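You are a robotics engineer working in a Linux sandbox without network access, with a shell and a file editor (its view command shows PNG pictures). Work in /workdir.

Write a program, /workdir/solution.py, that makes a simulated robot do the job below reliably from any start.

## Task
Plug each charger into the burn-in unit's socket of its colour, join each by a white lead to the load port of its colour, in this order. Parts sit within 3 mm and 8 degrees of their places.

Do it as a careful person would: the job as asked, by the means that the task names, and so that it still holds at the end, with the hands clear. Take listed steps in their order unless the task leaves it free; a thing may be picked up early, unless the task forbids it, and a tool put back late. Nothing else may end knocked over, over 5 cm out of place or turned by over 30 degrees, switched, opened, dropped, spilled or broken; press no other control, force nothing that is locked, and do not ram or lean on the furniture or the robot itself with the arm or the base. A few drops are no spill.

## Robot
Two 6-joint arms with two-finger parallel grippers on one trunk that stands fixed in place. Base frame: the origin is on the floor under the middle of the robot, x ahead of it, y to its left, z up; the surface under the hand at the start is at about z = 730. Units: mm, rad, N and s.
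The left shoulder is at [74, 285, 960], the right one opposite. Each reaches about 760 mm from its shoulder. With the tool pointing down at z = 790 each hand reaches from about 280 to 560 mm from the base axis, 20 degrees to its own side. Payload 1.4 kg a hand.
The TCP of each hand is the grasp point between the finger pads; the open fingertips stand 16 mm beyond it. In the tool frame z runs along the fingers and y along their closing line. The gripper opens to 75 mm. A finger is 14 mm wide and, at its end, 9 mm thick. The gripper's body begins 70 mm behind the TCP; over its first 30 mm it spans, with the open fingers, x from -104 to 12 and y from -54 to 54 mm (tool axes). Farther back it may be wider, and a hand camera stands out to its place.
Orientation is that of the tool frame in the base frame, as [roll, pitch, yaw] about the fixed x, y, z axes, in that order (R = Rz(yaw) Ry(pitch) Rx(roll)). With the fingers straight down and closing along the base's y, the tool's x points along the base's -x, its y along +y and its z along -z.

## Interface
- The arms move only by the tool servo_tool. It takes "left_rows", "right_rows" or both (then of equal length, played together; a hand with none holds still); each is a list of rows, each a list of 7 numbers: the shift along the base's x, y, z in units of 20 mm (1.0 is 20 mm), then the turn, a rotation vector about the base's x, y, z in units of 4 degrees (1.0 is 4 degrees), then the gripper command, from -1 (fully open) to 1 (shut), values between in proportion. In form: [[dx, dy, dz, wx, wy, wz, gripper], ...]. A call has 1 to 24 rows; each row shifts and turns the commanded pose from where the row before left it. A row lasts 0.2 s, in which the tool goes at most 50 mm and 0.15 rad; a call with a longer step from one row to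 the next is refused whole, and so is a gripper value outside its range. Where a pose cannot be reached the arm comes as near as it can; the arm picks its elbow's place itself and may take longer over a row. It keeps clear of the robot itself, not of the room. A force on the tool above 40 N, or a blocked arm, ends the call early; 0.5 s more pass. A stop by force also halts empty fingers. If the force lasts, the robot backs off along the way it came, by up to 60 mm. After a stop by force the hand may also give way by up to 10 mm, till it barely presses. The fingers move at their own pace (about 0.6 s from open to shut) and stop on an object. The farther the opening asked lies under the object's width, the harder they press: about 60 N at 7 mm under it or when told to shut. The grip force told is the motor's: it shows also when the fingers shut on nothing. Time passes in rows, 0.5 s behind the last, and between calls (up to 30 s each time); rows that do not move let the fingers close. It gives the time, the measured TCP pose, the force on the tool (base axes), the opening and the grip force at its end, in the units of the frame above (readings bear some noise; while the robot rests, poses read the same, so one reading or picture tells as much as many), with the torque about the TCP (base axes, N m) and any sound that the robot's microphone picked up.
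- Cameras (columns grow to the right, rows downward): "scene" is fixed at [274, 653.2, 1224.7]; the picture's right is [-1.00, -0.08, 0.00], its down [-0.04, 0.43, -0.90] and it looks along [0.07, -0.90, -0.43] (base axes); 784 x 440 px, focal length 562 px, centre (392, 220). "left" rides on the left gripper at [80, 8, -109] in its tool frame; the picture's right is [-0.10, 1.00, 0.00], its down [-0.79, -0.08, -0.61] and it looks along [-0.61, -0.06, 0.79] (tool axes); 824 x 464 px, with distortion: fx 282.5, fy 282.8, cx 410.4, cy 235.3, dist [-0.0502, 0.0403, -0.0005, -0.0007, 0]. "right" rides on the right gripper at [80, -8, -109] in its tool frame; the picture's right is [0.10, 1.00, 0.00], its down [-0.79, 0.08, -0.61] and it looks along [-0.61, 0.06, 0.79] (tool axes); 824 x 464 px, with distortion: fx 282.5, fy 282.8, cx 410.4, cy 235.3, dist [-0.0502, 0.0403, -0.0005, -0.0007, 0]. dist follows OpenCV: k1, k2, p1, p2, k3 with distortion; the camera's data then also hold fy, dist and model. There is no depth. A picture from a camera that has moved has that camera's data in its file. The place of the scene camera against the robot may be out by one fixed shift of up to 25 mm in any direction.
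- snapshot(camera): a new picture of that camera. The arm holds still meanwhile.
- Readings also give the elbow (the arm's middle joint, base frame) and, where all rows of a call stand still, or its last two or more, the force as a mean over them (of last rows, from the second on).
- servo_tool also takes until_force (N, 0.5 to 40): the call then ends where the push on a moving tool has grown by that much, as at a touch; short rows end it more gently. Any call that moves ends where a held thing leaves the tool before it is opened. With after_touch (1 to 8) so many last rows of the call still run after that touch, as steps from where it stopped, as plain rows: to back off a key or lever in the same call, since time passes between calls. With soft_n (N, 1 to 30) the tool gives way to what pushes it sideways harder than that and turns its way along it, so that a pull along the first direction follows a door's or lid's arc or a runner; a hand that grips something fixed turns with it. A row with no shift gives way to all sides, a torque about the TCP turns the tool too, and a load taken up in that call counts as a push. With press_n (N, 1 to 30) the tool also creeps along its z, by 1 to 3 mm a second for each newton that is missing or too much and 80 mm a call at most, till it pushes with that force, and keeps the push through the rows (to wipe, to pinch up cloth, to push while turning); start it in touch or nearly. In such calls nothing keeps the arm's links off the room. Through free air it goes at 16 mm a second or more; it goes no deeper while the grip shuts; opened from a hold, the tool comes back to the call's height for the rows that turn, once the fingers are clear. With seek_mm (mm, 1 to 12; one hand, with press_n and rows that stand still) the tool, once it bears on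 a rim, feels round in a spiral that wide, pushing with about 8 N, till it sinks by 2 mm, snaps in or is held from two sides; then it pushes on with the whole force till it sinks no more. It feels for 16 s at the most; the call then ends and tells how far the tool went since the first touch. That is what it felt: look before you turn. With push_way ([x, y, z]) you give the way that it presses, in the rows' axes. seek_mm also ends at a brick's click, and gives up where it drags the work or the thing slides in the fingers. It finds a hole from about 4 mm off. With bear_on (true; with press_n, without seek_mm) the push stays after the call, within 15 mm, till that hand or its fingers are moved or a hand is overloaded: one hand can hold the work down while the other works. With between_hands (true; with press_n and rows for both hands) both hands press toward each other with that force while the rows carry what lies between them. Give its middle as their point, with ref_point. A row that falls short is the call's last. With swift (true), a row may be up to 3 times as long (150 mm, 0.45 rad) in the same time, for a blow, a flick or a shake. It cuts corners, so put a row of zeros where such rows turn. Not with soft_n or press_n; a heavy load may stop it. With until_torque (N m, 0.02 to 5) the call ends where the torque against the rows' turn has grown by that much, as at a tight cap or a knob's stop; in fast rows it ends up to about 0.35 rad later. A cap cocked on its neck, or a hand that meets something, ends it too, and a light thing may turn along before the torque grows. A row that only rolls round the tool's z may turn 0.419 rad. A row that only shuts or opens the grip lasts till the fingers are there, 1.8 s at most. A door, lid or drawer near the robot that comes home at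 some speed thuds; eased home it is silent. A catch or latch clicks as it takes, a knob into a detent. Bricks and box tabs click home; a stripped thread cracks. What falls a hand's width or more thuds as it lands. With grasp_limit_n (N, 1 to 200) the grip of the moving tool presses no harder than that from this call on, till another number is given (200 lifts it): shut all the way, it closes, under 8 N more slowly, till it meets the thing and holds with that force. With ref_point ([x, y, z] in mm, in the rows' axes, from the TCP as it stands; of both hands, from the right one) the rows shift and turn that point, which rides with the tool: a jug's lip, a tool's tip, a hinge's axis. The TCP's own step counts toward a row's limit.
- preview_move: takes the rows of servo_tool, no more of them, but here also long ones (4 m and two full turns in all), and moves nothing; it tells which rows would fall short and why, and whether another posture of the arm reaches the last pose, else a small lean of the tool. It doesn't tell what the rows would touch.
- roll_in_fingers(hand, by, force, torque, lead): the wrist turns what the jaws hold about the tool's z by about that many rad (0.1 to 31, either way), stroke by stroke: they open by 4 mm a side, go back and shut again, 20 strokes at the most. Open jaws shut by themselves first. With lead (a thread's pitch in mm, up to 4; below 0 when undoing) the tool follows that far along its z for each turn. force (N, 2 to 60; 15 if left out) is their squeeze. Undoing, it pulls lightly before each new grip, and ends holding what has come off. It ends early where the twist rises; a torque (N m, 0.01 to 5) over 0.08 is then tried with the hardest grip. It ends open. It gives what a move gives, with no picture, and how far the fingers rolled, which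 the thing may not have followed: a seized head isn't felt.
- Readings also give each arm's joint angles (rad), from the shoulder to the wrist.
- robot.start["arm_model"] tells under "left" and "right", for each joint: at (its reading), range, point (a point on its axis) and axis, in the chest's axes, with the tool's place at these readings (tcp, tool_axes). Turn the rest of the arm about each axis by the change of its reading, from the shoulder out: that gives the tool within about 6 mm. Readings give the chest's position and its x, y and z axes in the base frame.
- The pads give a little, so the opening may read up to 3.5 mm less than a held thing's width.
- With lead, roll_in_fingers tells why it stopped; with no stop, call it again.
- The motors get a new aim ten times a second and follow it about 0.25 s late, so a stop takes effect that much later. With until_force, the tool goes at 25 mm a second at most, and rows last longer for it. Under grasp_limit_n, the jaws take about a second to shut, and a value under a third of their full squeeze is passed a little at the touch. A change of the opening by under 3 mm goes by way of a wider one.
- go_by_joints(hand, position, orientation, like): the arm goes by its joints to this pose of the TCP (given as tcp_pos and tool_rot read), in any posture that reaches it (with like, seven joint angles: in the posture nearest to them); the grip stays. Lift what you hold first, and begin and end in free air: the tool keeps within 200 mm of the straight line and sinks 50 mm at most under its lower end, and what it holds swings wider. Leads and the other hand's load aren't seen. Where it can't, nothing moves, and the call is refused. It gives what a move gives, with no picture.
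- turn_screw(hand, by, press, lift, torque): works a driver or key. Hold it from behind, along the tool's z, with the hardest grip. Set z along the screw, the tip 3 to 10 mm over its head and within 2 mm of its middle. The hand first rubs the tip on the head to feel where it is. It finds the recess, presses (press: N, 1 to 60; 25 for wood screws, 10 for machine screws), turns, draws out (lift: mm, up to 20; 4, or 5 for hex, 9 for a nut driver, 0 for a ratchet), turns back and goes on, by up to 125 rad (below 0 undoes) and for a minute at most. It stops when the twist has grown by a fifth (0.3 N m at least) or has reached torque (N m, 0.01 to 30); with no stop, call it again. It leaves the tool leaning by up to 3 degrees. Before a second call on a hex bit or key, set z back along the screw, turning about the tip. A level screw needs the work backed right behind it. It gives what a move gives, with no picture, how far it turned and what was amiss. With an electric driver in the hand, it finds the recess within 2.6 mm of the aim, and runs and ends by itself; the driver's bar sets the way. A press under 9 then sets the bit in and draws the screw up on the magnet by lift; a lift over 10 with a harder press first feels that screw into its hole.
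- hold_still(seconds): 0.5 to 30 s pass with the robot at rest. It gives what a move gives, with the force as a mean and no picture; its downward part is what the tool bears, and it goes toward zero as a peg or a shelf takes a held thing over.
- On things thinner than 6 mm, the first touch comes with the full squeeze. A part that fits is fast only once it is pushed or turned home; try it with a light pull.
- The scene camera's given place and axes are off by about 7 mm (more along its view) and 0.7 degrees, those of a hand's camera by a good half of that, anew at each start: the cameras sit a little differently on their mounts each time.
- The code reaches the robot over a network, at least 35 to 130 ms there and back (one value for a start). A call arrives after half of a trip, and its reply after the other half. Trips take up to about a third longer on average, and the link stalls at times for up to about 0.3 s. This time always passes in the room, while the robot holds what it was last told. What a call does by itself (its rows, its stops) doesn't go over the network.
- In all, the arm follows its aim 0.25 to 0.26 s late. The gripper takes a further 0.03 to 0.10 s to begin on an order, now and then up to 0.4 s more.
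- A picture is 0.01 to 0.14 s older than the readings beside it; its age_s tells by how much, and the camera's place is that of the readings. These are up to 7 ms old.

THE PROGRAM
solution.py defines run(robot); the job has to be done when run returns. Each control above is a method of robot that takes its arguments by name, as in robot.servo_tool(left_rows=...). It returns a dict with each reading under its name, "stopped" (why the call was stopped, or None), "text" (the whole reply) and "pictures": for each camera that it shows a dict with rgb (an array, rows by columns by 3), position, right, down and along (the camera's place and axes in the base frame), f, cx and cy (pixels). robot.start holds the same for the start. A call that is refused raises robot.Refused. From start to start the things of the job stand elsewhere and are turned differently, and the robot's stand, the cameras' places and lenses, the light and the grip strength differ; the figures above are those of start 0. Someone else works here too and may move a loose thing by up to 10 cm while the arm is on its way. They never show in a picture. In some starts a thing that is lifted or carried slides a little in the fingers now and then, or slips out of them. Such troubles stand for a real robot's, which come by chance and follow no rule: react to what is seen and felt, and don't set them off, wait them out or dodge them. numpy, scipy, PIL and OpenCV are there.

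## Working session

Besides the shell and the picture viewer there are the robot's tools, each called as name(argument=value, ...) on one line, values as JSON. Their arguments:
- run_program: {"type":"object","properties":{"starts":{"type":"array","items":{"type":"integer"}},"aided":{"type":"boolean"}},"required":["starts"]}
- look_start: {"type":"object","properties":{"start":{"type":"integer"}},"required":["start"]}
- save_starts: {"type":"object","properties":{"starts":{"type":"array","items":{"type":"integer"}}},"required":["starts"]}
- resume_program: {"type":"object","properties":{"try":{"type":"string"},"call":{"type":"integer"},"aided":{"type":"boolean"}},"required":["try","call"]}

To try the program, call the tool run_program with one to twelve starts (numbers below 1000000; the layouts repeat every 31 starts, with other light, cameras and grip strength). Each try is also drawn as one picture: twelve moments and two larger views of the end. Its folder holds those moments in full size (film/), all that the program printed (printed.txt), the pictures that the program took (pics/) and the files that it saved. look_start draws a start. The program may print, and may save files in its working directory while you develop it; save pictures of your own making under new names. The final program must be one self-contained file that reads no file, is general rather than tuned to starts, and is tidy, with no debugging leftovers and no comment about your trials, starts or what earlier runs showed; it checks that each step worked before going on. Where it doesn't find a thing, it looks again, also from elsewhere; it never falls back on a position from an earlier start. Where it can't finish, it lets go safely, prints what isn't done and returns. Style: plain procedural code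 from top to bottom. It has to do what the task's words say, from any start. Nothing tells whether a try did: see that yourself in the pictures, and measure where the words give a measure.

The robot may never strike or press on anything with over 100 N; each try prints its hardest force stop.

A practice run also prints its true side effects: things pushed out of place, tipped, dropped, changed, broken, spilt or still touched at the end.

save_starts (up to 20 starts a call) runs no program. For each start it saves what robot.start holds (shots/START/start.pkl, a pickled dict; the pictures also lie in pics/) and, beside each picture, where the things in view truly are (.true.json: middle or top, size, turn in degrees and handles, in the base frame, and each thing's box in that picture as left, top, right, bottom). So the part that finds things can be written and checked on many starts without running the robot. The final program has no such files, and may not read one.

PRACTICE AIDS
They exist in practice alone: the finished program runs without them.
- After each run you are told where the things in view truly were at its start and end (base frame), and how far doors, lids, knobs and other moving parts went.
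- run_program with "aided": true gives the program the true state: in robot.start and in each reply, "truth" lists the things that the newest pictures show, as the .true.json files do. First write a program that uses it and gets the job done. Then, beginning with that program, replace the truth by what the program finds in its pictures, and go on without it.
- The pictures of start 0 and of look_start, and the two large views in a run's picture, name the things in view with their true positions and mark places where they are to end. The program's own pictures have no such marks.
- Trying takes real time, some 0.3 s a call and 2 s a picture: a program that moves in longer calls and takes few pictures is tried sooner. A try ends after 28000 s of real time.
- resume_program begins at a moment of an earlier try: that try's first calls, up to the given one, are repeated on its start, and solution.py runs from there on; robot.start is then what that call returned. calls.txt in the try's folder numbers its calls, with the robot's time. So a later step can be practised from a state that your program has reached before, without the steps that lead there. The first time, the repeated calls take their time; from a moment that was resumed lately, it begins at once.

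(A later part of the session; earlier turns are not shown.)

```bash
cd /workdir; cat dev/act.py
```

```text
# ---------------------------------------------------------------- handling parts

GRASPS = {"charger": tool_pose((-34, 0, 9), 40), "wide": tool_pose((-22.5, 0, 12.9), 40), "narrow": tool_pose((-27, 0, 12.8), 45)}
WAITING = {"charger": (-30, 0, 17), "wide": (-60, 0, 2), "narrow": (-45, 0, 17)}
FINGER_ROOM = 12.0


def hand_points(opening):
    """Points on the fingers and round the camera, in the tool's frame."""
    t = np.linspace(0, 1, 30)[:, None]
    lines = [np.add(tip, t * np.array(way)) + (0, opening / 2, 0) for tip, way in (
        ((-6.5, 0, 17), (-97, 0, -72)), ((-6.5, 3, 17), (-97, 22, -72)), ((6.5, 0, 16), (5, 0, -86)), ((6.5, 3, 16), (5, 22, -86)))]
    camera = [(80 + x, y, -109 + z) for x in (-14, 14) for y in (0, 12, 24) for z in (-14, 14)]
    half = np.vstack(lines + [camera])
    return np.vstack([half, half * (1, -1, 1)])


def overlap(table, thing, grasp):
    """How many points of the hand would be inside other things at this grasp."""
    points = apply(thing["pose"] @ grasp, hand_points(SIZES[thing["kind"]][0] + FINGER_ROOM))
    heights = on_map(height_map(table, thing), points)
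    return np.sum((heights > 0) & (points[:, 2] < heights + 2))


def holds(arm):
    return arm["opening"] > 2


def pick(arm, thing, grasp):
    """Take a lying thing and lift it; gives it with its pose in the hand, or None with the hand empty."""
    outline, place = outline_of(thing, "off mat"), thing["pose"]
    set_opening(arm, SIZES[thing["kind"]][0] + FINGER_ROOM, wait=False)
    go(arm, raised(place @ grasp, 110), raised(place @ grasp, 65))
    lead = np.zeros(3)
    for k, height in enumerate((None, 28, 0, 0, 0, 0, 0)):
        if height is not None and not go(arm, raised(place @ pose(lead) @ grasp, height), step=10):
            return None
        pic = look(arm)
        expected = inv(pic["camera"]) @ place
        doubt = 0.7 if pic["fixed"] else 8
        spread = (15, 15, doubt, 0.5, 0.5, 10) if k == 0 else (2, 2, doubt if height else 2, 0.5, 0.5, 3)
        T, share = fit(pic, outline, slide_onto(pic, outline, expected, 5 if k == 0 else 1.5), expected, spread, (4, 3, 2, 1.5))
        P_(arm["robot"].n, " pick", height, pic["note"], "q%.2f" % share, six(pic["camera"] @ T)[[0, 1, 2, 5]], "off", six(inv(pic["camera"] @ T) @ in_unit(arm) @ inv(grasp)), truth_near(arm, place))  #D
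        if share > 0.45:
            place = pose((pic["camera"] @ T)[:3, 3], (0, 0, heading_of(pic["camera"] @ T)))
        elif height != 0:
            return None
        off = six(inv(place) @ in_unit(arm) @ inv(grasp))[:3]
        if height == 0:
            if np.all(np.abs(off) < (1.5, 3.5, 1.2)):
                break
            lead = np.clip(lead - 0.6 * off, -3, 3)
    if np.any(np.abs(off) > (4, 5, 4)):
        return None
    held = six(grasp @ inv(in_unit(arm)) @ place)
    set_opening(arm, 0)
    go(arm, raised(in_unit(arm), 30), step=10)
    P_("  gripped", arm["opening"], held)  #D
    return dict(thing, held=inv(grasp) @ pose((held[0], 0, held[2]), (0, held[4], 0))) if holds(arm) else None


def see_in_hand(arm, part, pic):
    """Measure how the part sits in the fingers; False if it can't be made out."""
    outline, expected = outline_of(part), inv(arm["mount"]) @ part["held"]
    T, share = fit(pic, outline, expected, expected, (0.5, 0.5, 1, 0.3, 1, 0.3), (3, 2, 1.5))
    if share < 0.75:
        starts = [expected @ pose((x, 0, z), (0, pitch, 0)) for x in (-6, 0, 6) for z in range(-6, 7, 2) for pitch in (-12, 0, 12)]
        slid = max((fit(pic, outline, start, expected, (5, 0.5, 5, 0.3, 10, 0.3), (4, 3, 2, 1.5)) for start in starts), key=lambda r: r[1])
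        P_("  search %.2f %.2f" % (share, slid[1]), six(inv(expected) @ slid[0]))  #D
        if slid[1] > share + 0.2:
            T, share = slid
    part["held"] = arm["mount"] @ T
    P_(arm["robot"].n, " in hand q%.2f" % share, pic["note"], six(GRASPS[part["kind"]] @ part["held"]), arm["opening"], truth_near(arm, pic["camera"] @ T))  #D
    return share > 0.4


def tip_of(part):
    return part["held"] @ pose((TIPS[part["kind"]], 0, 0))


def tip_offset(arm, part, seat):
    """Where a new picture shows the part's tip: its depth in the socket and how far aside and above."""
    pic = look(arm)
    e = six(inv(seat) @ in_unit(arm) @ tip_of(part))
    E = inv(arm["mount"]) @ part["held"]; T, q = fit(pic, outline_of(part), E, E, (0.5, 0.5, 1, 0.3, 1, 0.3), (3, 2, 1.5))  #D
    P_(arm["robot"].n, "  tip", pic["note"], e, "q%.2f" % q, six(inv(E) @ T)[[0, 1, 2, 4, 5]], "F", arm["force"], truth_near(arm, seat), arm["heard"])  #D
    return e[:3]


def pressing(arm, part, goal, shift, force=0):
    """The command that puts the tool a shift (in the unit's axes) from a goal and pushes the part ahead with a force."""
    return pose(arm["heading"].T @ shift) @ goal @ wound_up(arm, force * arm["heading"][0], tip_of(part)[:3, 3])


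def find_mouth(arm, part, seat, attempt):
    """Peck at a socket, correcting the aim by sight, till the tip enters; gives its depth, or None."""
    side = 7 * np.sign(arm["angles"][0])  # Coming from the same side each time takes up the play of the first joint.
    approach = [((-7, side, 0),), ((-7, side, 0),), ((-7, 0.4 * side, 0),), ((-6, 0, 0),)]
    goal = in_base(arm, seat @ inv(tip_of(part)))
    follow(arm, [pressing(arm, part, goal, *step) for step in [((-16, side, 0),)] + approach + [((-5, 0, 0),)] * 2], step=15)
    goal = pressing(arm, part, arm["aim"], (-1, 0, 0) - tip_offset(arm, part, seat))
    face = 0.0
    for k in range(4):
        touch = [((x, 0, z), force) for x, z, force in (
            (-4, 0, 0), (-2, 0, 0), (0, 0, 0), (0, 0, 1), (0, 0, 2), (0, 1, 3), (0, -1, 4), (0, 0, 4), (0.5, 0, 6), (1, 0, 8))]
        follow(arm, [pressing(arm, part, goal, *step) for step in [((-5, 0, 0),)] + approach + touch])
        if not holds(arm):
            return None
        offset = tip_offset(arm, part, seat)
        if offset[0] > face + 2:
            return offset[0]
        face = min(face, offset[0])
        turn = 2.4 * (4 * attempt + k)
        wanted = np.array([0.4 * np.cos(turn), 0.7 * np.sin(turn)]) * min(attempt + 0.7 * (k > 1), 2)
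        goal = pressing(arm, part, goal, np.r_[0, wanted - offset[1:]] * 0.8)
    return None


def push_home(arm, part, seat, depth):
    """Push an entered part on, a little harder at each step, then ease off; True if it went all the way."""
    full, force, arm["heard"] = TIPS[part["kind"]], 8, ""
    for _ in range(10):
        goal, ahead, force = in_base(arm, seat @ inv(tip_of(part))), min(depth + 2, full + 0.5), min(force + 3, 20)
        follow(arm, [pressing(arm, part, goal, *step) for step in (
            ((depth, 0, 0), force - 2), ((ahead, 0, 1), force - 1), ((ahead, 0, -1), force), ((ahead, 0, 0), force))])
        before, depth = depth, tip_offset(arm, part, seat)[0]
        if depth - before < 0.4 and ("snap" in arm["heard"] or force == 20) or not holds(arm):
            break
        if depth - before > 2:
            force -= 3
    goal = in_base(arm, seat @ inv(tip_of(part)))
    follow(arm, [pressing(arm, part, goal, (depth, 0, 0), force * share) for share in (0.75, 0.5, 0.25, 0, 0)])
    return "snap" in arm["heard"] or depth > full - 1.5


def draw_back(arm, part, seat):
    """Draw a part straight back till its tip is clear of the socket."""
    tip = inv(seat) @ in_unit(arm) @ tip_of(part)
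    go(arm, pose((min(-8 - tip[0, 3], 0), 0, 0)) @ in_unit(arm), step=4)


def insert(arm, part, seat):
    """Bring a held part to its seat and push it home; False if that didn't come off."""
    kind = part["kind"]
    if abs(arm["opening"] + 1.3 - SIZES[kind][0]) > 1.8:
        return False
    waiting = seat @ pose(WAITING[kind]) @ inv(tip_of(part))
    here = in_unit(arm)
    go(arm, raised(here, max(0, 62 - here[2, 3])), raised(waiting, 62 - waiting[2, 3]), step=20)
    for attempt in range(5):
        go(arm, seat @ pose(WAITING[kind]) @ inv(tip_of(part)), step=15)
        pic = look(arm)
        if not (holds(arm) and pic["fixed"] and see_in_hand(arm, part, pic)):
            return False
        x, _, z, _, pitch, _ = six(GRASPS[kind] @ part["held"])
        if not (-3 < x < 7 and abs(z) < 5 and abs(pitch) < 6):
            return False
        depth = find_mouth(arm, part, seat, attempt)
        if depth is not None and push_home(arm, part, seat, depth):
            return True
        draw_back(arm, part, seat)
    return False


def let_go(arm, kind):
    set_opening(arm, SIZES[kind][0] + FINGER_ROOM)
    here = in_unit(arm)
    back = -20 * unit_length(here[:3, 1] @ pose(turn=(0, 0, 90))[:3, :3])
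    go(arm, pose(back * (1, 1, 0) + (0, 0, 35)) @ here, step=10)


def is_seated(pic, part):
    """Whether a picture shows a part at its seat."""
    outline, expected = outline_of(part), inv(pic["camera"]) @ part["pose"]
    T, share = fit(pic, outline, expected, expected, (4, 1, 0.5, 1, 2, 2), (5, 4, 3, 2, 1.5))
    off = six(inv(expected) @ T)
    P_("  seated?", part["kind"], pic["note"], "q%.2f" % share, off)  #D
    return share > 0.35 and np.linalg.norm(off[:3]) < 3


def lay_down(arm, part, place):
    """Set a held part down at a lying pose and let go."""
    here, goal = in_unit(arm), place @ inv(part["held"])
    go(arm, raised(here, max(0, 62 - here[2, 3])), raised(goal, 62 - goal[2, 3]), step=20)
    look(arm)
    if holds(arm):
        go(arm, raised(goal, 12), raised(goal, 1), step=8)
    let_go(arm, part["kind"])


def other_grasps(kind):
    """Ways to take a thing that is only to be moved: more upright, from its far end, or a plug by its sleeve."""
    return [pose((along, 0, 0), (0, 0, flip)) @ tool_pose((-16 * np.sin(np.radians(tilt)), 0, 19.3 - SIZES[kind][1] / 2), tilt)
            for along in ((-20,) if kind == "charger" else (-13, -33)) for flip in (0, 180) for tilt in (20, 0, 40)]


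def set_aside(arms, table, thing, places):
    """Move a lying thing to one of some free places, turned toward the unit; False if no hand can."""
    kind, heading = thing["kind"], heading_of(thing["pose"])
    for grasp in sorted(other_grasps(kind), key=lambda grasp: overlap(table, thing, grasp)):
        taken = thing["pose"] @ grasp
        way = [raised(taken, 110), taken]
        for arm in (arm for arm in (arms["right"], arms["left"]) if in_reach(arm, *way)):
            for place in (lying(kind, *spot, heading * rest) for rest in (0, 0.5) for spot in places):
                if in_reach(arm, *way, raised(taken, 45), raised(place @ grasp, 45), place @ grasp):
                    P_("SET ASIDE", arm["name"], kind, thing.get("colour"), six(thing["pose"])[[0, 1, 5]], six(place)[[0, 1, 5]], six(grasp), overlap(table, thing, grasp))  #D
                    if arm is arms["left"]:
                        park(arms["right"])
                    part = pick(arm, thing, grasp)
                    if part:
                        lay_down(arm, part, place)
                    return True
    return False


def plug_in(arms, table, thing, seat, keep_clear, patient):
    """One go at seating a lying thing; True if it sits. One that lies awkwardly is moved to a better place instead."""
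    kind, grasp = thing["kind"], GRASPS[thing["kind"]]
    places = free_places(table, kind, (-50 if kind == "charger" else -120, seat[1, 3]), keep_clear)
    taken = thing["pose"] @ grasp
    able = [arm for arm in (arms["right"], arms["left"]) if in_base(arm, seat)[1, 3] * arm["side"] > -50]
    able.sort(key=lambda arm: -in_base(arm, seat)[1, 3] * arm["side"])
    arm = next((arm for arm in able if in_reach(arm, raised(taken, 110), taken)), None)
    P_("PLUG IN", kind, thing.get("colour"), six(thing["pose"])[[0, 1, 5]], "to", seat[1, 3], arm and arm["name"], "overlap", overlap(table, thing, grasp))  #D
    if (arm is None or patient and overlap(table, thing, grasp) > 2) and set_aside(arms, table, thing, places) or arm is None:
        return False
    if arm is arms["left"]:
        park(arms["right"])
    part = pick(arm, thing, grasp)
    if part is None:
        return False
    if not insert(arm, part, seat):
        if holds(arm):
            lay_down(arm, part, lying(kind, *places[0], 0) if places else thing["pose"])
        return False
    let_go(arm, kind)
    return is_seated(look(arm), dict(thing, pose=seat))

# ---------------------------------------------------------------- the job

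def seat_of(kind, y):
    x = -0.8 - CHARGER_LENGTH * (kind == "wide")
    return pose((x, y + LOAD_OFFSET * (kind == "narrow"), PORT_HEIGHT))


def blocks(charger, y):
    """Whether a lying charger is in the way of another that goes into the socket at y."""
    corners = apply(charger["pose"], [(x, side, 0) for x in (0, -CHARGER_LENGTH) for side in (-17, 17)])
    return corners[:, 0].max() > -100 and corners[:, 1].min() < y + 24 and corners[:, 1].max() > y - 24


def plug_chargers(arms, bays, plugged):
    """Plug in the chargers, first moving any that lie before another's socket; gives the colours left over."""
    waiting, misses = dict(bays), dict.fromkeys(bays, 0)
    for _ in range(30):
        if not waiting or min(misses[colour] for colour in waiting) > 5:
            break
        table = survey(arms, waiting, plugged, any(misses[colour] > 1 for colour in waiting))
        chargers = {thing["colour"]: thing for thing in table["lying"][::-1] if thing["kind"] == "charger"}
        for colour in set(waiting) - set(chargers):
            misses[colour] += 2
        blockers = {colour: [other for other in chargers if other != colour and blocks(chargers[other], waiting[colour])] for colour in chargers}
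        clear_of = {colour: [y for other, y in waiting.items() if other != colour] for colour in chargers}
        ready = [colour for colour in chargers if not blockers[colour] and misses[colour] <= 5]
        if ready:
            colour = min(ready, key=misses.get)
            seat = seat_of("charger", waiting[colour])
            if plug_in(arms, table, chargers[colour], seat, clear_of[colour], misses[colour] < 2):
                plugged.append(dict(chargers[colour], pose=seat))
                del waiting[colour]
            else:
                misses[colour] += 1
            continue
        for colour in sorted({other for others in blockers.values() for other in others}, key=lambda c: -waiting[c]):
            places = free_places(table, "charger", (-50, waiting[colour]), clear_of[colour])
            if places and set_aside(arms, table, chargers[colour], places):
                break
    return list(waiting)


def other_end(table, seat):
    """The lying narrow plug that the cable from a seated wide one runs to, or None."""
    tracks = [cable_tracks(pic, seat) for pic in table["pics"]]
    plugs = [thing for thing in table["lying"] if thing["kind"] == "narrow"]
    costs = [min(lead_cost(track, plug["pose"]) for track in tracks) for plug in plugs]
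    P_("  costs", np.array(costs))  #D
    return plugs[np.argmin(costs)] if costs and min(costs) < 20 else None


def join_bay(arms, y, colours, plugged):
    """Run a lead from the charger at y to its load port; True if both ends sit."""
    for kind in ("wide", "narrow"):
        seat = seat_of(kind, y)
        for attempt in range(8):
            table = survey(arms, colours, plugged, attempt > 1)
            if kind == "wide":
                plug = min((thing for thing in table["lying"] if thing["kind"] == kind), key=lambda t: t["pose"][1, 3], default=None)
            else:
                plug = other_end(table, seat_of("wide", y))
            if plug and plug_in(arms, table, plug, seat, [], attempt < 2):
                plugged.append(dict(plug, pose=seat))
                break
        else:
            return False
    return True


def run(robot):
    arms = {name: new_arm(robot, name) for name in ("left", "right")}
    park(arms["right"])
    seen_left = get_bearings(arms["left"])
    park(arms["left"])
    pic = get_bearings(arms["right"])
    if pic is None or seen_left is None:
        print("Not done: the burn-in unit was not found.")
        return
    bays = dict(zip(bay_colours(pic), BAYS))
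    plugged = []
    P_(bays)  #D
    loose = plug_chargers(arms, bays, plugged)
    save_state("s1", robot, arms=arms, bays=bays, plugged=plugged)  #D
    unjoined = [colour for colour in list(bays)[::-1] if colour in loose or not join_bay(arms, bays[colour], loose, plugged)]
    for arm in arms.values():
        park(arm)
    for colour in loose:
        print(f"Not done: the {colour} charger is not plugged in.")
    for colour in unjoined:
        print(f"Not done: the {colour} charger is not joined to its load port.")
    if not unjoined:
        print("All five chargers are plugged in and joined to their load ports.")
```

View /workdir/start0/pics/000_scene.png

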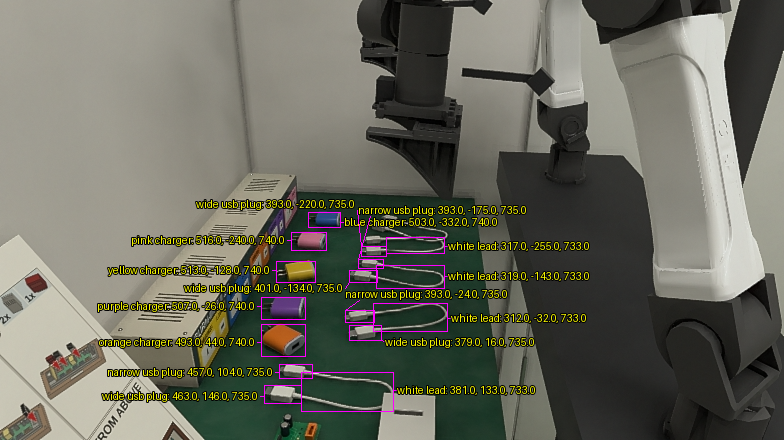

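```bash
cd /workdir; ls runs/014_start6 | head -50; ls runs/014_start6/film; cat dev/dv.py dev/cmdlog.py; cat shots/0/pics/*scene*.true.json | head -c 3000
```

```text
calls.txt
film
film.png
log.pkl
out.txt
pics
printed.txt
s1.pkl
solution.py
table01.pkl
table02.pkl
table03.pkl
table04.pkl
table05.pkl
table06.pkl
table07.pkl
table08.pkl
table09.pkl
table10.pkl
table11.pkl
table12.pkl
table13.pkl
table14.pkl
table15.pkl
table16.pkl
table17.pkl
table18.pkl
table19.pkl
table20.pkl
table21.pkl
table22.pkl
table23.pkl
table24.pkl
table25.pkl
table26.pkl
table27.pkl
table28.pkl
table29.pkl
table30.pkl
table31.pkl
table32.pkl
table33.pkl
table34.pkl
table35.pkl
table36.pkl
table37.pkl
table38.pkl
table39.pkl
table40.pkl
00_0s.png
01_46s.png
02_112s.png
03_169s.png
04_266s.png
05_386s.png
06_609s.png
07_843s.png
08_1038s.png
09_1218s.png
10_1502s.png
11_1720s.png
import sys,json,pickle,glob
sys.path.insert(0,'/workdir/dev')
exec(open('/workdir/dev/vis.py').read()); exec(open('/workdir/dev/find.py').read()); exec(open('/workdir/dev/ctl.py').read()); exec(open('/workdir/dev/act.py').read()); P_=print
from montage import montage
np.set_printoptions(precision=2, suppress=True, linewidth=200)
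def load(f):
    d=json.load(open(f[:-4]+'.json')); d['rgb']=cv2.imread(f)[:,:,::-1].copy()
    for k in ('position','right','down','along'): d[k]=np.array(d[k],float)
    add_layers(d); return d
def overlay(pic,items,s=6,pad=14,size=None,gamma=0.8):
    P=[project(pic,apply(T,X)) for T,X in items]
    A=np.vstack(P); A=A[in_picture(pic,A,0)]
    lo=np.maximum(A.min(0)-pad,0).astype(int); hi=(A.max(0)+pad).astype(int)
    im=pic['rgb'][lo[1]:hi[1],lo[0]:hi[0],::-1]
    if size: s=min(size[0]/im.shape[1],size[1]/im.shape[0])
    im=cv2.resize((255*(im/255.)**gamma).astype('u1'),None,fx=s,fy=s,interpolation=cv2.INTER_CUBIC)
    for k,p in enumerate(P):
        for u in p: cv2.circle(im,tuple((((u-lo+0.5)*s-0.5)*16).astype(int).tolist()),16,[(0,0,255),(255,255,0),(0,255,0),(255,0,255)][k%4],-1,cv2.LINE_AA,4)
    return im[::-1,::-1].copy()
import os
def pics_of(run):
    """call number -> picture file"""
    calls=[int(l.split()[0]) for l in open('/workdir/runs/%s/calls.txt'%run) if 'snapshot' in l]
    fs=sorted((f for f in os.listdir('/workdir/runs/%s/pics'%run) if f.endswith('.png') and not f.startswith('000_')),key=lambda f:int(f.split('_')[0]))
    return {c:'/workdir/runs/%s/pics/%s'%(run,f) for c,f in zip(calls[-len(fs):],fs)}
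def crop(pic,c,half=(40,35),s=5,marks=(),label='',gamma=0.75):
    c=np.round(c).astype(int); lo=c-half
    M=np.float32([[s,0,(0.5-lo[0])*s-0.5],[0,s,(0.5-lo[1])*s-0.5]])
    im=cv2.warpAffine((255*(pic['rgb'][:,:,::-1]/255.)**gamma).astype('u1'),M,(2*half[0]*s,2*half[1]*s),flags=cv2.INTER_CUBIC)
    for k,p in enumerate(marks):
        for u in p: cv2.circle(im,tuple((((u-lo+0.5)*s-0.5)*16).astype(int).tolist()),18,[(0,0,255),(255,255,0),(0,255,0),(255,0,255)][k%4],-1,cv2.LINE_AA,4)
    im=im[::-1,::-1].copy(); cv2.putText(im,label,(4,14),0,0.5,(0,255,255),1); return im
def table_of(run,n):
    T=pickle.load(open('/workdir/runs/%s/table%02d.pkl'%(run,n),'rb'))
    for p in T['pics']:
        c=p['clear']; add_layers(p); p['clear']=c
    T['clutter']=np.float32(T['clutter'])
    return T
import sys; sys.path.insert(0,'/workdir/dev')
exec(open('/workdir/dev/dv.py').read())
np.set_printoptions(precision=1)
def rd(r,h):
    T=pose(r[h+'_tcp_pos']); T[:3,:3]=Rotation.from_euler('xyz',r[h+'_tool_rot']).as_matrix(); return T
def trace(run):
    st,log=pickle.load(open('/workdir/runs/%s/log.pkl'%run,'rb'))
    aim={h:rd(st,h) for h in ('left','right')}; out={}
    for n,(name,k,r) in enumerate(log,1):
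        if name!='servo_tool': continue
        h='left' if 'left_rows' in k else 'right'; rows=np.array(k[h+'_rows']); before=aim[h].copy()
        for row in rows:
            T=aim[h].copy(); T[:3,3]+=row[:3]*20; T[:3,:3]=pose(turn=row[3:6]*4)[:3,:3]@T[:3,:3]; aim[h]=T
        out[n]=dict(h=h,aim=aim[h].copy(),before=before,read=rd(r,h),F=np.array(r[h+'_contact_force']),r=r,rows=rows)
        if r['stopped'] or 'out of reach' in r['text']: aim[h]=rd(r,h)
    return out
if __name__=='__main__':
    o=trace(sys.argv[1])
    for a in sys.argv[2:]:
        lo,hi=map(int,a.split('-'))
        for n in range(lo,hi+1):
            if n in o:
                c=o[n]; print(n,c['h'][0],len(c['rows']),'aim',c['aim'][:3,3],'read-aim',c['read'][:3,3]-c['aim'][:3,3],six(c['read']@inv(c['aim']))[3:],'F',c['F'],str(c['r']['stopped'])[:30],'OOR'*('out of reach' in c['r']['text']))
        print()
{"time_s": 0.0, "things": [{"name": "yellow charger", "centre": [513.0, -128.0, 740.0], "size": [38.0, 20.0, 60.0], "yaw": -67.0, "tilt": 90, "foot_top_z": [730.0, 750.0], "box": [276, 261, 315, 282]}, {"name": "blue charger", "centre": [503.0, -332.0, 740.0], "size": [38.0, 20.0, 60.0], "yaw": -87.0, "tilt": 90, "foot_top_z": [730.0, 750.0], "box": [308, 212, 340, 227]}, {"name": "orange charger", "centre": [493.0, 44.0, 740.0], "size": [38.0, 20.0, 60.0], "yaw": -122.0, "tilt": 90, "foot_top_z": [730.0, 750.0], "box": [261, 324, 305, 356]}, {"name": "purple charger", "centre": [507.0, -26.0, 740.0], "size": [38.0, 20.0, 60.0], "yaw": -87.0, "tilt": 90, "foot_top_z": [730.0, 750.0], "box": [261, 297, 305, 319]}, {"name": "pink charger", "centre": [516.0, -240.0, 740.0], "size": [38.0, 20.0, 60.0], "yaw": -94.0, "tilt": 90, "foot_top_z": [730.0, 750.0], "box": [291, 232, 326, 250]}, {"name":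 "white lead", "centre": [381.0, 133.0, 733.0], "corners": [[340.0, 151.0, 732.0], [337.0, 118.0, 732.0], [438.0, 106.0, 735.0], [442.0, 148.0, 735.0]], "top_z": 735.0, "box": [301, 372, 393, 411]}, {"name": "wide usb plug", "centre": [463.0, 146.0, 735.0], "size": [17.0, 11.0, 45.0], "yaw": -96.0, "tilt": 90, "foot_top_z": [730.0, 741.0], "box": [264, 385, 301, 403]}, {"name": "narrow usb plug", "centre": [457.0, 104.0, 735.0], "size": [13.0, 10.0, 42.0], "yaw": -96.0, "tilt": 90, "foot_top_z": [730.0, 740.0], "box": [279, 364, 312, 378]}, {"name": "white lead", "centre": [312.0, -32.0, 733.0], "corners": [[360.0, 9.0, 735.0], [267.0, -34.0, 732.0], [279.0, -65.0, 732.0], [375.0, -30.0, 735.0]], "top_z": 735.0, "box": [373, 303, 447, 331]}, {"name": "wide usb plug", "centre": [379.0, 16.0, 735.0], "size": [17.0, 11.0, 45.0], "yaw": -69.0, "tilt": 90, "foot_top_z": [730.0, 741.0], "box": [349, 325, 381, 340]}, {"name": "narrow usb plug", "centre": [393.0, -24.0, 735.0], "size": [13.0, 10.0, 42.0], "yaw": -69.0, "tilt": 90, "foot_top_z": [730.0, 740.0], "box": [345, 310, 374, 322]}, {"name": "white lead", "centre": [319.0, -143.0, 733.0], "corners": [[279.0, -122.0, 732.0], [274.0, -155.0, 732.0], [374.0, -172.0, 735.0], [381.0, -131.0, 735.0]], "top_z": 735.0, "box": [376, 265, 444, 288]}, {"name": "wide usb plug", "centre": [401.0, -134.0, 735.0], "size": [17.0, 11.0, 45.0], "yaw": -99.0, "tilt": 90, "foot_top_z": [730.0, 741.0], "box": [349, 270, 377, 282]}, {"name": "narrow usb plug", "centre": [393.0, -175.0, 735.0], "size": [13.0, 10.0, 42.0], "yaw": -99.0, "tilt": 90, "foot_top_z": [730.0, 740.0], "box": [358, 259, 383, 268]}, {"name": "white lead", "centre": [317.0, -255.0, 733.0], "corners": [[373.0, -224.0, 735.0], [273.0, -247.0, 732.0], [277.0, -280.0, 733.0],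 [378.0, -267.0, 736.0]], "top_z": 736.0, "box": [386, 237, 444, 253]}, {"name": "wide usb plug", "centre": [393.0, -220.0, 735.0], "size": [17.0, 11.0, 45.0], "yaw": -81.0, "tilt": 90, "foot_top_z": [730.0, 741.0], "box": [361, 246, 386, 256]}]}
```

```bash
cd /workdir; grep -n "PLUG IN\|SET ASIDE\|seated\|STATE" runs/014_start6/out.txt | cut -c1-140 | head -70
```

```text
5:PLUG IN charger yellow [-55.2  -7.5  14.9] to 208.0 None overlap 0
6:SET ASIDE right charger yellow [-55.2  -7.5  14.9] [-131.  173.    0.] [-25.5   0.    9.3   0.  160.    0. ] 0
14:PLUG IN charger orange [-68.1 159.5  22.8] to 0.0 right overlap 0
18:PLUG IN charger orange [-62.1 128.7  18.2] to 0.0 right overlap 0
31:  seated? charger U0.93 5.3 q0.90 [ 0.1 -0.   0.2 -0.2  1.5 -0.3]
33:PLUG IN charger yellow [-135.   175.4    2.1] to 208.0 left overlap 0
45:PLUG IN charger yellow [-45.3 246.5   1.1] to 208.0 left overlap 0
63:  seated? charger U0.79 8.3 q0.93 [-0.1  0.1  0.3  0.1  1.2  0.4]
65:SET ASIDE right charger blue [ -56.5 -230.7  -19.2] [-50. 136.   0.] [-25.5   0.    9.3   0.  160.    0. ] 0
72:PLUG IN charger pink [ -38.8 -132.     0.1] to -208.0 right overlap 0
87:  seated? charger U0.80 6.8 q0.92 [-0.2 -0.   0.4  0.1  1.  -0. ]
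89:PLUG IN charger purple [-58.7  70.5  19.8] to -104.0 right overlap 0
104:  seated? charger U0.78 5.6 q0.88 [ 0.   0.   0.2  0.   1.  -0.4]
106:PLUG IN charger blue [-48.8 138.5  -0.5] to 104.0 right overlap 0
121:  seated? charger U0.69 7.6 q0.89 [-0.  -0.1  0.2  0.6  0.9 -0. ]
122:STATE s1 call 292
124:PLUG IN wide None [-197.4 -197.5   24.4] to -208.0 right overlap 0
139:  seated? wide U0.69 3.8 q0.92 [-2.5 -0.4 -0.3  0.2  2.   0.5]
142:PLUG IN narrow None [-153.8 -272.5  -65.9] to -256.1 right overlap 0
152:PLUG IN narrow None [ -99.8 -254.9  -19. ] to -256.1 right overlap 0
164:PLUG IN narrow None [-126.7 -289.9  -31.3] to -256.1 right overlap 0
176:PLUG IN narrow None [-121.  -253.3  -10.5] to -256.1 right overlap 0
190:  seated? narrow U0.65 6.3 q0.74 [-0.6 -0.1 -0.   0.1 -0.9 -0.1]
192:PLUG IN wide None [ -19.7 -234.6   -5. ] to -104.0 right overlap 42
193:SET ASIDE right wide None [ -19.7 -234.6   -5. ] [-120.  -83.    0.] [-43.3   0.   13.8   0.  140.    0. ] 27
196:PLUG IN wide None [ -19.9 -234.7   -5.4] to -104.0 right overlap 43
197:SET ASIDE right wide None [ -19.9 -234.7   -5.4] [-120.  -82.    0.] [-43.3   0.   13.8   0.  140.    0. ] 26
200:PLUG IN wide None [ -19.9 -234.2   -4. ] to -104.0 right overlap 40
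203:PLUG IN wide None [-141.5 -115.5    2.8] to -104.0 right overlap 0
220:  seated? wide U0.69 6.2 q0.87 [ 1.2  0.4  0.  -0.3  3.7  0.1]
223:PLUG IN narrow None [-131.6 -168.4  -50.4] to -152.1 right overlap 0
240:  seated? narrow U0.65 6.5 q0.80 [ 0.8 -0.1  0.  -0.1  0.6 -0.2]
242:PLUG IN wide None [ -19.6 -234.9   -4.5] to 0.0 right overlap 40
243:SET ASIDE right wide None [ -19.6 -234.9   -4.5] [-118.   18.    0.] [-43.3   0.   13.8   0.  140.    0. ] 22
246:PLUG IN wide None [ -19.8 -234.3   -5.1] to 0.0 right overlap 44
247:SET ASIDE right wide None [ -19.8 -234.3   -5.1] [-120.   19.    0.] [-43.3   0.   13.8   0.  140.    0. ] 28
250:PLUG IN wide None [-160.6  -13.   -12. ] to 0.0 right overlap 0
268:  seated? wide U0.69 6.0 q0.91 [-0.2  0.8 -0.1 -0.2  3.7 -0.8]
271:PLUG IN narrow None [-164.5  -70.1  -72.9] to -48.1 None overlap 0
272:SET ASIDE right narrow None [-164.5  -70.1  -72.9] [-113.  -45.    0.] [-18.5   0.   14.3   0.  160.    0. ] 0
283:PLUG IN narrow None [-107.   -53.9  -26.3] to -48.1 right overlap 0
309:  seated? narrow U0.60 6.7 q0.78 [-0.6 -0.3 -0.  -0.1 -0.1  1.2]
311:PLUG IN wide None [ -19.8 -233.9   -2.7] to 104.0 right overlap 41
312:SET ASIDE right wide None [ -19.8 -233.9   -2.7] [-100.   99.    0.] [-43.3   0.   13.8   0.  140.    0. ] 20
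315:PLUG IN wide None [ -20.3 -234.1   -3.5] to 104.0 right overlap 40
316:SET ASIDE right wide None [ -20.3 -234.1   -3.5] [-101.   98.    0.] [-43.3   0.   13.8   0.  140.    0. ] 19
319:PLUG IN wide None [ -19.9 -234.3   -2.1] to 104.0 right overlap 41
322:PLUG IN wide None [ -19.9 -233.8   -2. ] to 104.0 right overlap 41
325:PLUG IN wide None [ -19.8 -234.    -4.5] to 104.0 right overlap 44
328:PLUG IN wide None [-152.1  121.2    3.4] to 104.0 right overlap 0
340:PLUG IN wide None [ -19.9 -233.9   -5.6] to 104.0 right overlap 48
343:PLUG IN wide None [ -20.  -234.1   -4.2] to 104.0 right overlap 42
346:PLUG IN wide None [-105.4   99.1  -12.4] to 208.0 left overlap 0
356:PLUG IN wide None [-125.1  186.     0.8] to 208.0 left overlap 0
366:PLUG IN wide None [-117.4  158.7   -1.8] to 208.0 left overlap 0
375:PLUG IN wide None [ -19.8 -234.5   -5.4] to 208.0 None overlap 44
376:SET ASIDE right wide None [ -19.8 -234.5   -5.4] [-116.  199.    0.] [-43.3   0.   13.8   0.  140.    0. ] 28
379:PLUG IN wide None [ -19.6 -234.6   -6. ] to 208.0 None overlap 47
380:SET ASIDE right wide None [ -19.6 -234.6   -6. ] [-117.  199.    0.] [-43.3   0.   13.8   0.  140.    0. ] 30
383:PLUG IN wide None [ -19.7 -234.2   -4.9] to 208.0 None overlap 44
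384:SET ASIDE right wide None [ -19.7 -234.2   -4.9] [-117.  198.    0.] [-43.3   0.   13.8   0.  140.    0. ] 29
387:PLUG IN wide None [ -19.3 -234.6   -5.2] to 208.0 None overlap 44
388:SET ASIDE right wide None [ -19.3 -234.6   -5.2] [-117.  198.    0.] [-43.3   0.   13.8   0.  140.    0. ] 28
391:PLUG IN wide None [ -19.8 -234.4   -3.8] to 208.0 None overlap 40
392:SET ASIDE right wide None [ -19.8 -234.4   -3.8] [-117.  198.    0.] [-43.3   0.   13.8   0.  140.    0. ] 21
```

```bash
cd /workdir; sed -n '124,190p;203,240p' runs/014_start6/out.txt | cut -c1-190
```

```text
PLUG IN wide None [-197.4 -197.5   24.4] to -208.0 right overlap 0
300  pick None U0.69 6.3 q0.79 [-198.  -197.     5.4   24.3] off [-4.2 -6.9 70.2 -1.2  0.  -0.2] 
302  pick 28 U0.67 2.9 q0.92 [-198.9 -197.7    4.8   24.3] off [-1.7 -4.5 26.1 -0.7 -0.2 -0.2] 
304  pick 0 U0.72 0.8 q0.85 [-199.3 -198.1    5.5   23.9] off [-4.5 -0.2 -0.9  0.3  1.2  0.2] 
306  pick 0 U0.70 0.7 q0.86 [-199.9 -198.1    5.6   23.7] off [-3.8 -0.3 -1.2  0.3  1.2  0. ] 
308  pick 0 U0.70 0.2 q0.86 [-200.1 -198.2    5.6   23.8] off [-3.7 -0.3 -1.3  0.1  1.4 -0.4] 
310  pick 0 U0.67 0.9 q0.82 [-200.6 -198.2    5.2   23.7] off [-3.5 -0.3 -1.3  0.   1.5 -0.4] 
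312  pick 0 U0.71 0.9 q0.95 [-200.1 -198.     5.1   24.2] off [ 0.  -1.3  0.5 -0.4  0.9 -0.5] 
  gripped 15.4 [-0.   1.3 -0.5  0.3 -0.8  0.5]
  search 0.65 0.72 [-0.4 -0.1  0.1 -0.   3.3  0. ]
317  in hand q0.65 U0.65 1.5 [-0.1 -0.1 -0.4 -0.  -0.8  0. ] 15.4 
319   tip U0.68 1.2 [-2.6 -1.9  2.7 -0.2 -0.9  0.5] q1.00 [-0.   0.  -0.1 -0.2 -0. ] F [-1.9  0.2  0.8] pi[556, -320, 757] y0.0 t89 snap
321   tip U0.68 3.3 [ 2.2 -0.3  0.7 -0.3 -1.7  0.4] q0.94 [-0.   0.  -0.1 -0.2 -0. ] F [-7.8  0.5 -0.2] pi[556, -320, 757] y0.0 t89 snap
323   tip U0.67 1.7 [ 7.3 -0.6  1.2 -0.2 -1.   0.3] q0.98 [-0.   0.  -0.1 -0.2 -0. ] F [-14.    0.3  -0.9] pi[556, -320, 758] y0.0 t89 snap
325   tip U0.69 2.2 [ 7.7 -0.8  0.2 -0.2  0.8  0.2] q0.98 [-0.   0.  -0.1 -0.2 -0. ] F [-20.    1.1   4.3] pi[556, -320, 757] y0.0 t90 snap
  seated? wide U0.69 3.8 q0.92 [-2.5 -0.4 -0.3  0.2  2.   0.5]
334 t=556 SURVEY ['U0.77 6.8', 'U0.76 6.3'] #11 wi(-122,258,8)93 na(-110,218,13)83 wi(-155,120,4)100 na(-151,78,4)100 wi(-161,-14,-12)98 na(-169,-54,-11)96 wi(-141,-115,3)98 na(-138,-157,2)7
  costs [111.1  53.    2.5 177.8   5.5]
PLUG IN narrow None [-153.8 -272.5  -65.9] to -256.1 right overlap 0
337  pick None U0.69 3.5 q0.95 [-153.4 -272.7    4.7  -65. ] off [ 3.1 -0.3 65.8 -0.3  0.1  0. ] 
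339  pick 28 U0.70 3.7 q0.95 [-154.  -274.     4.8  -64.8] off [ 1.8 -1.9 28.3 -0.8  0.3  0.1] 
341  pick 0 U0.72 0.6 q0.69 [-153.5 -274.5    4.8  -63.6] off [ 0.9 -2.4  0.1 -1.2  0.5 -0.9] 
  gripped 11.7 [-1.   2.4 -0.1  1.2 -0.5  0.9]
  search 0.30 0.87 [-0.7  0.   8.   0.  11.8  0. ]
346  in hand q0.87 U0.60 5.4 [-1.7  0.   7.9  0.  11.3  0. ] 11.7 
   STOP right stops so far: 1, the hardest at 48 N | stopped in row 9 (right hand): the force on the tool passed its limit at 48 N (the readings are from after the stop); the commanded pose 
356 t=599 SURVEY ['U0.77 9.7', 'U0.78 8.6'] #12 wi(-123,258,8)95 na(-110,218,14)92 wi(-156,120,4)97 na(-152,78,4)96 wi(-159,-13,-12)90 na(-170,-54,-11)96 wi(-141,-115,2)98 na(-141,-157,2)96 
  costs [  2.5  53.5 111.2  22.2 180.8]
PLUG IN narrow None [ -99.8 -254.9  -19. ] to -256.1 right overlap 0
359  pick None U0.73 8.3 q0.90 [ -98.7 -254.8    4.7  -17.6] off [-1.6 -3.5 73.5 -0.1  0.2 -1. ] 
361  pick 28 U0.71 0.8 q0.95 [ -98.7 -255.     4.7  -18. ] off [-2.8 -1.8 30.5 -0.2  0.4 -0.2] 
363  pick 0 U0.74 1.1 q0.86 [ -98.6 -255.4    4.9  -18.1] off [-3.1  0.1  2.9 -0.2  0.6  0.2] 
365  pick 0 U0.74 0.4 q0.77 [ -98.6 -255.4    4.9  -18.3] off [-2.8  0.1 -0.2 -0.2  0.9  0.5] 
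367  pick 0 U0.74 0.4 q0.81 [ -98.1 -255.6    4.8  -18.9] off [-2.6  0.4 -0.1 -0.2  0.7  1.1] 
369  pick 0 U0.74 0.4 q0.88 [ -98.  -255.4    4.7  -18.2] off [-1.3 -0.3  0.5 -0.2  0.6 -0.1] 
  gripped 11.7 [ 1.3  0.3 -0.5  0.2 -0.5  0.1]
  search 0.42 0.67 [ 1.1 -0.1 -0.5 -0.   6.9  0. ]
374  in hand q0.67 U0.59 0.9 [ 2.4 -0.1 -0.9 -0.   6.4  0. ] 11.7 
390 t=652 SURVEY ['U0.72 11.3', 'U0.76 3.1', 'U0.77 3.2', 'U0.78 2.3', 'U0.74 1.8'] #13 wi(-120,257,8)85 na(-110,218,14)87 wi(-152,121,3)97 na(-149,79,3)100 wi(-159,-12,-12)91 na(-167,-54,-1
  costs [115.6  57.8  16.2   2.3 183.9]
PLUG IN narrow None [-126.7 -289.9  -31.3] to -256.1 right overlap 0
393  pick None U0.71 6.3 q0.73 [-125.5 -290.9    4.7  -31.2] off [-5.8 -3.3 70.7 -0.3  0.6  1.3] 
395  pick 28 U0.72 0.9 q0.96 [-125.4 -290.8    4.6  -30.8] off [-5.2 -1.7 27.6 -0.4  0.9  0.4] 
397  pick 0 U0.69 0.9 q0.78 [-124.6 -291.5    4.8  -31.3] off [-6.9 -1.2  0.8 -0.4  0.8  0.9] 
399  pick 0 U0.70 1.6 q0.76 [-124.8 -291.7    4.4  -32. ] off [-2.4  1.   1.2 -0.2  0.4  1.4] 
401  pick 0 U0.72 1.9 q0.90 [-124.9 -291.7    4.7  -31.6] off [ 2.  -0.1  1.6  0.   0.3  0.8] 
403  pick 0 U0.70 1.0 q0.70 [-124.4 -291.8    4.5  -31.1] off [ 0.1 -1.2  0.5  0.   0.3 -0. ] 
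  gripped 11.5 [-0.1  1.2 -0.5 -0.1 -0.4  0. ]
  search 0.42 0.64 [ 0.5 -0.  -0.1 -0.   7.4  0. ]
408  in hand q0.64 U0.59 2.1 [ 0.5 -0.  -0.6 -0.   7.   0. ] 11.5 
424 t=715 SURVEY ['U0.73 10.9', 'U0.75 4.6', 'U0.76 3.9', 'U0.77 1.4', 'U0.73 2.4'] #14 wi(-121,258,8)85 na(-111,217,14)89 wi(-154,121,4)97 na(-149,79,3)97 wi(-159,-12,-11)90 na(-168,-54,-11
  costs [ 55.2 113.   19.3   2.8 180.7]
PLUG IN narrow None [-121.  -253.3  -10.5] to -256.1 right overlap 0
427  pick None U0.72 4.6 q0.93 [-120.4 -253.4    4.8  -10. ] off [-6.4  0.3 70.5 -0.3  0.5  1.2] 
429  pick 28 U0.73 0.9 q0.93 [-120.4 -253.6    4.6  -10.3] off [-4.  -0.7 30.3 -0.3  0.7  1. ] 
431  pick 0 U0.72 1.4 q0.76 [-120.1 -253.8    4.5  -10.2] off [-4.2 -0.   1.4  0.1  0.9  0.6] 
433  pick 0 U0.71 0.7 q0.79 [-119.7 -253.8    4.5  -10.5] off [-3.   0.2  0.8  0.1  0.9  0.8] 
435  pick 0 U0.71 0.5 q0.78 [-119.5 -253.8    4.5  -10.5] off [-0.5  0.4  1.2  0.   0.7  0.8] 
  gripped 11.8 [ 0.5 -0.4 -1.2 -0.1 -0.7 -0.8]
  search 0.16 0.86 [ 0.4  0.   2.9 -0.   4.7 -0. ]
440  in hand q0.86 U0.61 1.1 [ 0.9  0.   1.7 -0.   4.  -0. ] 11.8 
442   tip U0.63 2.8 [-10.4  -2.2   0.8  -0.    0.9   0.4] q0.45 [ 0.   0.   0.1  0.  -0. ] F [-1.5 -0.2  1.2]  snap
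444   tip U0.62 3.0 [ 3.3  0.2  3.9 -0.3 -0.5  0.3] q0.96 [ 0.  -0.  -0.3  0.7  0. ] F [-10.4  -0.5  -1.6]  snap
446   tip U0.60 2.0 [ 3.8  0.1  4.  -0.2 -0.2  0.2] q0.94 [ 0.  -0.  -0.3  0.8  0. ] F [-11.3   0.   -1.6]  
448   tip U0.59 0.9 [ 6.9  0.   4.7 -0.2 -0.5  0.3] q0.47 [ 0.   0.   0.1  0.  -0. ] F [-10.1   1.1  -4.1]  snap
450   tip U0.59 0.8 [ 7.1  0.1  4.9 -0.2 -0.5  0.2] q0.51 [ 0.   0.   0.1  0.  -0. ] F [-15.9   2.1  -3.5]  snap
  seated? narrow U0.65 6.3 q0.74 [-0.6 -0.1 -0.   0.1 -0.9 -0.1]
PLUG IN wide None [-141.5 -115.5    2.8] to -104.0 right overlap 0
499  pick None U0.70 3.3 q0.92 [-141.7 -116.1    5.3    3.3] off [-7.   3.6 72.1  0.6  0.6  0.9] wi[416, -229, 735] y3.0 t90
501  pick 28 U0.65 0.9 q0.81 [-142.3 -116.1    4.8    3.4] off [-4.2  1.4 31.7  0.5  0.4  0.5] wi[416, -229, 735] y3.0 t90
503  pick 0 U0.68 1.7 q0.84 [-141.7 -116.1    4.6    3.2] off [-4.7 -0.4  3.5  0.2  0.6  0.3] wi[416, -229, 735] y3.0 t90
505  pick 0 U0.65 1.1 q0.80 [-141.9 -116.5    4.7    3.2] off [-3.1 -0.3  0.8  0.1  0.9  0.3] wi[416, -229, 735] y3.0 t90
507  pick 0 U0.66 0.4 q0.82 [-142.1 -116.5    4.5    3.3] off [-2.8 -0.2  0.8  0.1  0.7  0.2] wi[416, -229, 735] y3.0 t90
509  pick 0 U0.66 1.5 q0.88 [-142.4 -116.2    4.7    3. ] off [-0.4  0.8  1.   0.   0.7  0.5] wi[416, -229, 735] y3.0 t90
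  gripped 15.7 [ 0.4 -0.8 -1.  -0.  -0.6 -0.5]
514  in hand q0.80 U0.67 1.0 [ 0.4 -0.  -0.7  0.  -0.8 -0. ] 15.7 wi[439, -218, 764] y0.0 t89
516   tip U0.67 1.0 [-5.2  0.3  7.8  0.6 -0.6 -0.4] q0.79 [-0.   0.1 -0.4  0.1 -0. ] F [-1.1  0.4  1.1] wi[499, -215, 764] y-1.0 t90 snap
518   tip U0.67 2.3 [ 1.7  0.1  1.2  0.4 -0.8 -0.3] q0.98 [ 0.   0.1 -0.   0.  -0. ] F [-6.2 -1.4 -1.4] wi[506, -216, 758] y-1.0 t91 snap
520   tip U0.65 0.2 [ 2.5  0.4  1.1  0.7 -1.1 -0.2] q0.96 [ 0.   0.1 -0.   0.  -0. ] F [-7.1 -0.8 -0.4] wi[506, -215, 757] y-1.0 t91 snap
522   tip U0.65 1.4 [ 3.2  0.1  2.1  0.4 -0.1 -0.3] q0.96 [ 0.   0.1 -0.1  0.1 -0. ] F [-9.9 -1.2 -6.2] wi[507, -216, 759] y-1.0 t90 
524   tip U0.66 1.2 [ 3.8  0.1  2.6  0.5 -0.  -0.1] q0.92 [ 0.   0.  -0.1  0.1 -0. ] F [-12.6  -0.3  -8.1] wi[508, -216, 760] y-1.0 t90 
526   tip U0.67 0.4 [ 7.9  0.1  5.5  0.6 -0.7 -0.2] q0.53 [-0.1  0.  -0.4 -0.1 -0. ] F [-11.   -1.  -10.3] wi[512, -216, 761] y-1.0 t85 snap
528   tip U0.68 1.0 [ 8.5  0.3  6.2  0.4 -0.1 -0.1] q0.53 [-0.1  0.  -0.4 -0.2 -0. ] F [-19.3  -1.1  -6.4] wi[512, -216, 762] y0.0 t84 snap
530   tip U0.67 0.8 [ 8.6  0.3  6.2  0.3 -0.1  0. ] q0.55 [-0.1  0.  -0.5 -0.2 -0. ] F [-18.5  -0.1  -5.2] wi[512, -216, 762] y0.0 t84 snap
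  seated? wide U0.69 6.2 q0.87 [ 1.2  0.4  0.  -0.3  3.7  0.1]
539 t=917 SURVEY ['U0.72 8.9', 'U0.72 6.0'] #19 wi(-121,257,8)91 na(-110,218,14)83 wi(-154,120,4)100 na(-151,78,4)94 wi(-160,-13,-11)89 na(-169,-54,-11)84 na(-131,-168,-50)98 wi(-19,-234,-4)
  costs [  2.8  69.8  16.5 136.7]
PLUG IN narrow None [-131.6 -168.4  -50.4] to -152.1 right overlap 0
542  pick None U0.74 4.7 q0.83 [-132.2 -168.4    4.7  -49.8] off [-2.2 -4.7 68.8  0.4  0.8  0.7] 
544  pick 28 U0.81 1.2 q1.00 [-132.1 -168.5    4.3  -50. ] off [-1.2 -3.2 31.7 -0.1  0.6  0.6] 
546  pick 0 U0.82 1.2 q0.91 [-131.9 -168.9    3.8  -49.8] off [-2.1 -3.2  4.7 -0.4  0.8  0.3] 
548  pick 0 U0.85 0.5 q0.88 [-131.5 -169.2    3.7  -49.5] off [-3.  -2.1  1.2 -0.4  0.8 -0. ] 
550  pick 0 U0.83 1.7 q0.90 [-131.5 -169.4    3.8  -49.9] off [-1.3  1.8  1.8  0.3  0.5  0.6] 
552  pick 0 U0.83 0.2 q0.82 [-131.2 -169.7    3.7  -49.9] off [-0.6  0.   1.3  0.2  0.5  0.3] 
554  pick 0 U0.84 0.6 q0.90 [-130.9 -170.2    3.6  -49.7] off [-0.9 -0.2  1.3  0.2  0.5  0.3] 
  gripped 11.2 [ 0.9  0.2 -1.3 -0.3 -0.5 -0.3]
  search 0.57 0.62 [-1.5  0.1  0.3 -0.  -2.5 -0. ]
559  in hand q0.57 U0.61 6.3 [ 0.9  0.2 -1.4 -0.  -0.6 -0. ] 11.2 
561   tip U0.58 0.7 [-7.  -1.8  6.2  0.1 -0.2 -0.6] q0.57 [-0.   0.1  0.1 -0.1 -0. ] F [-1.  -0.7  1.2]  snap
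563   tip U0.60 3.1 [ 2.2  0.  -0.2  0.1 -1.  -0.4] q0.46 [-0.   0.  -0.1  0.1 -0. ] F [-7.7  0.6 -2.5]  snap
565   tip U0.58 2.3 [ 3.2  0.   0.6  0.3 -0.5 -0.3] q0.70 [-0.1 -0.  -0.9 -0.4  0. ] F [-7.3  0.1 -7.4]  
567   tip U0.58 1.2 [ 6.   0.3  3.1  0.5 -0.8 -0.2] q0.51 [ 0.   0.1  0.6  0.1 -0. ] F [-8.7 -0.4 -7.5]  
569   tip U0.59 0.6 [ 7.9  0.3  5.1  0.5 -0.8 -0.2] q0.20 [-0.   0.  -0.2 -0.1 -0. ] F [-12.2  -0.1  -7.1]  snap
571   tip U0.57 0.9 [ 8.2  0.2  5.4  0.4 -0.7 -0.2] q0.08 [ 0.  -0.   0.1  0.   0. ] F [-12.5  -0.8  -5.1]  snap
  seated? narrow U0.65 6.5 q0.80 [ 0.8 -0.1  0.  -0.1  0.6 -0.2]
```

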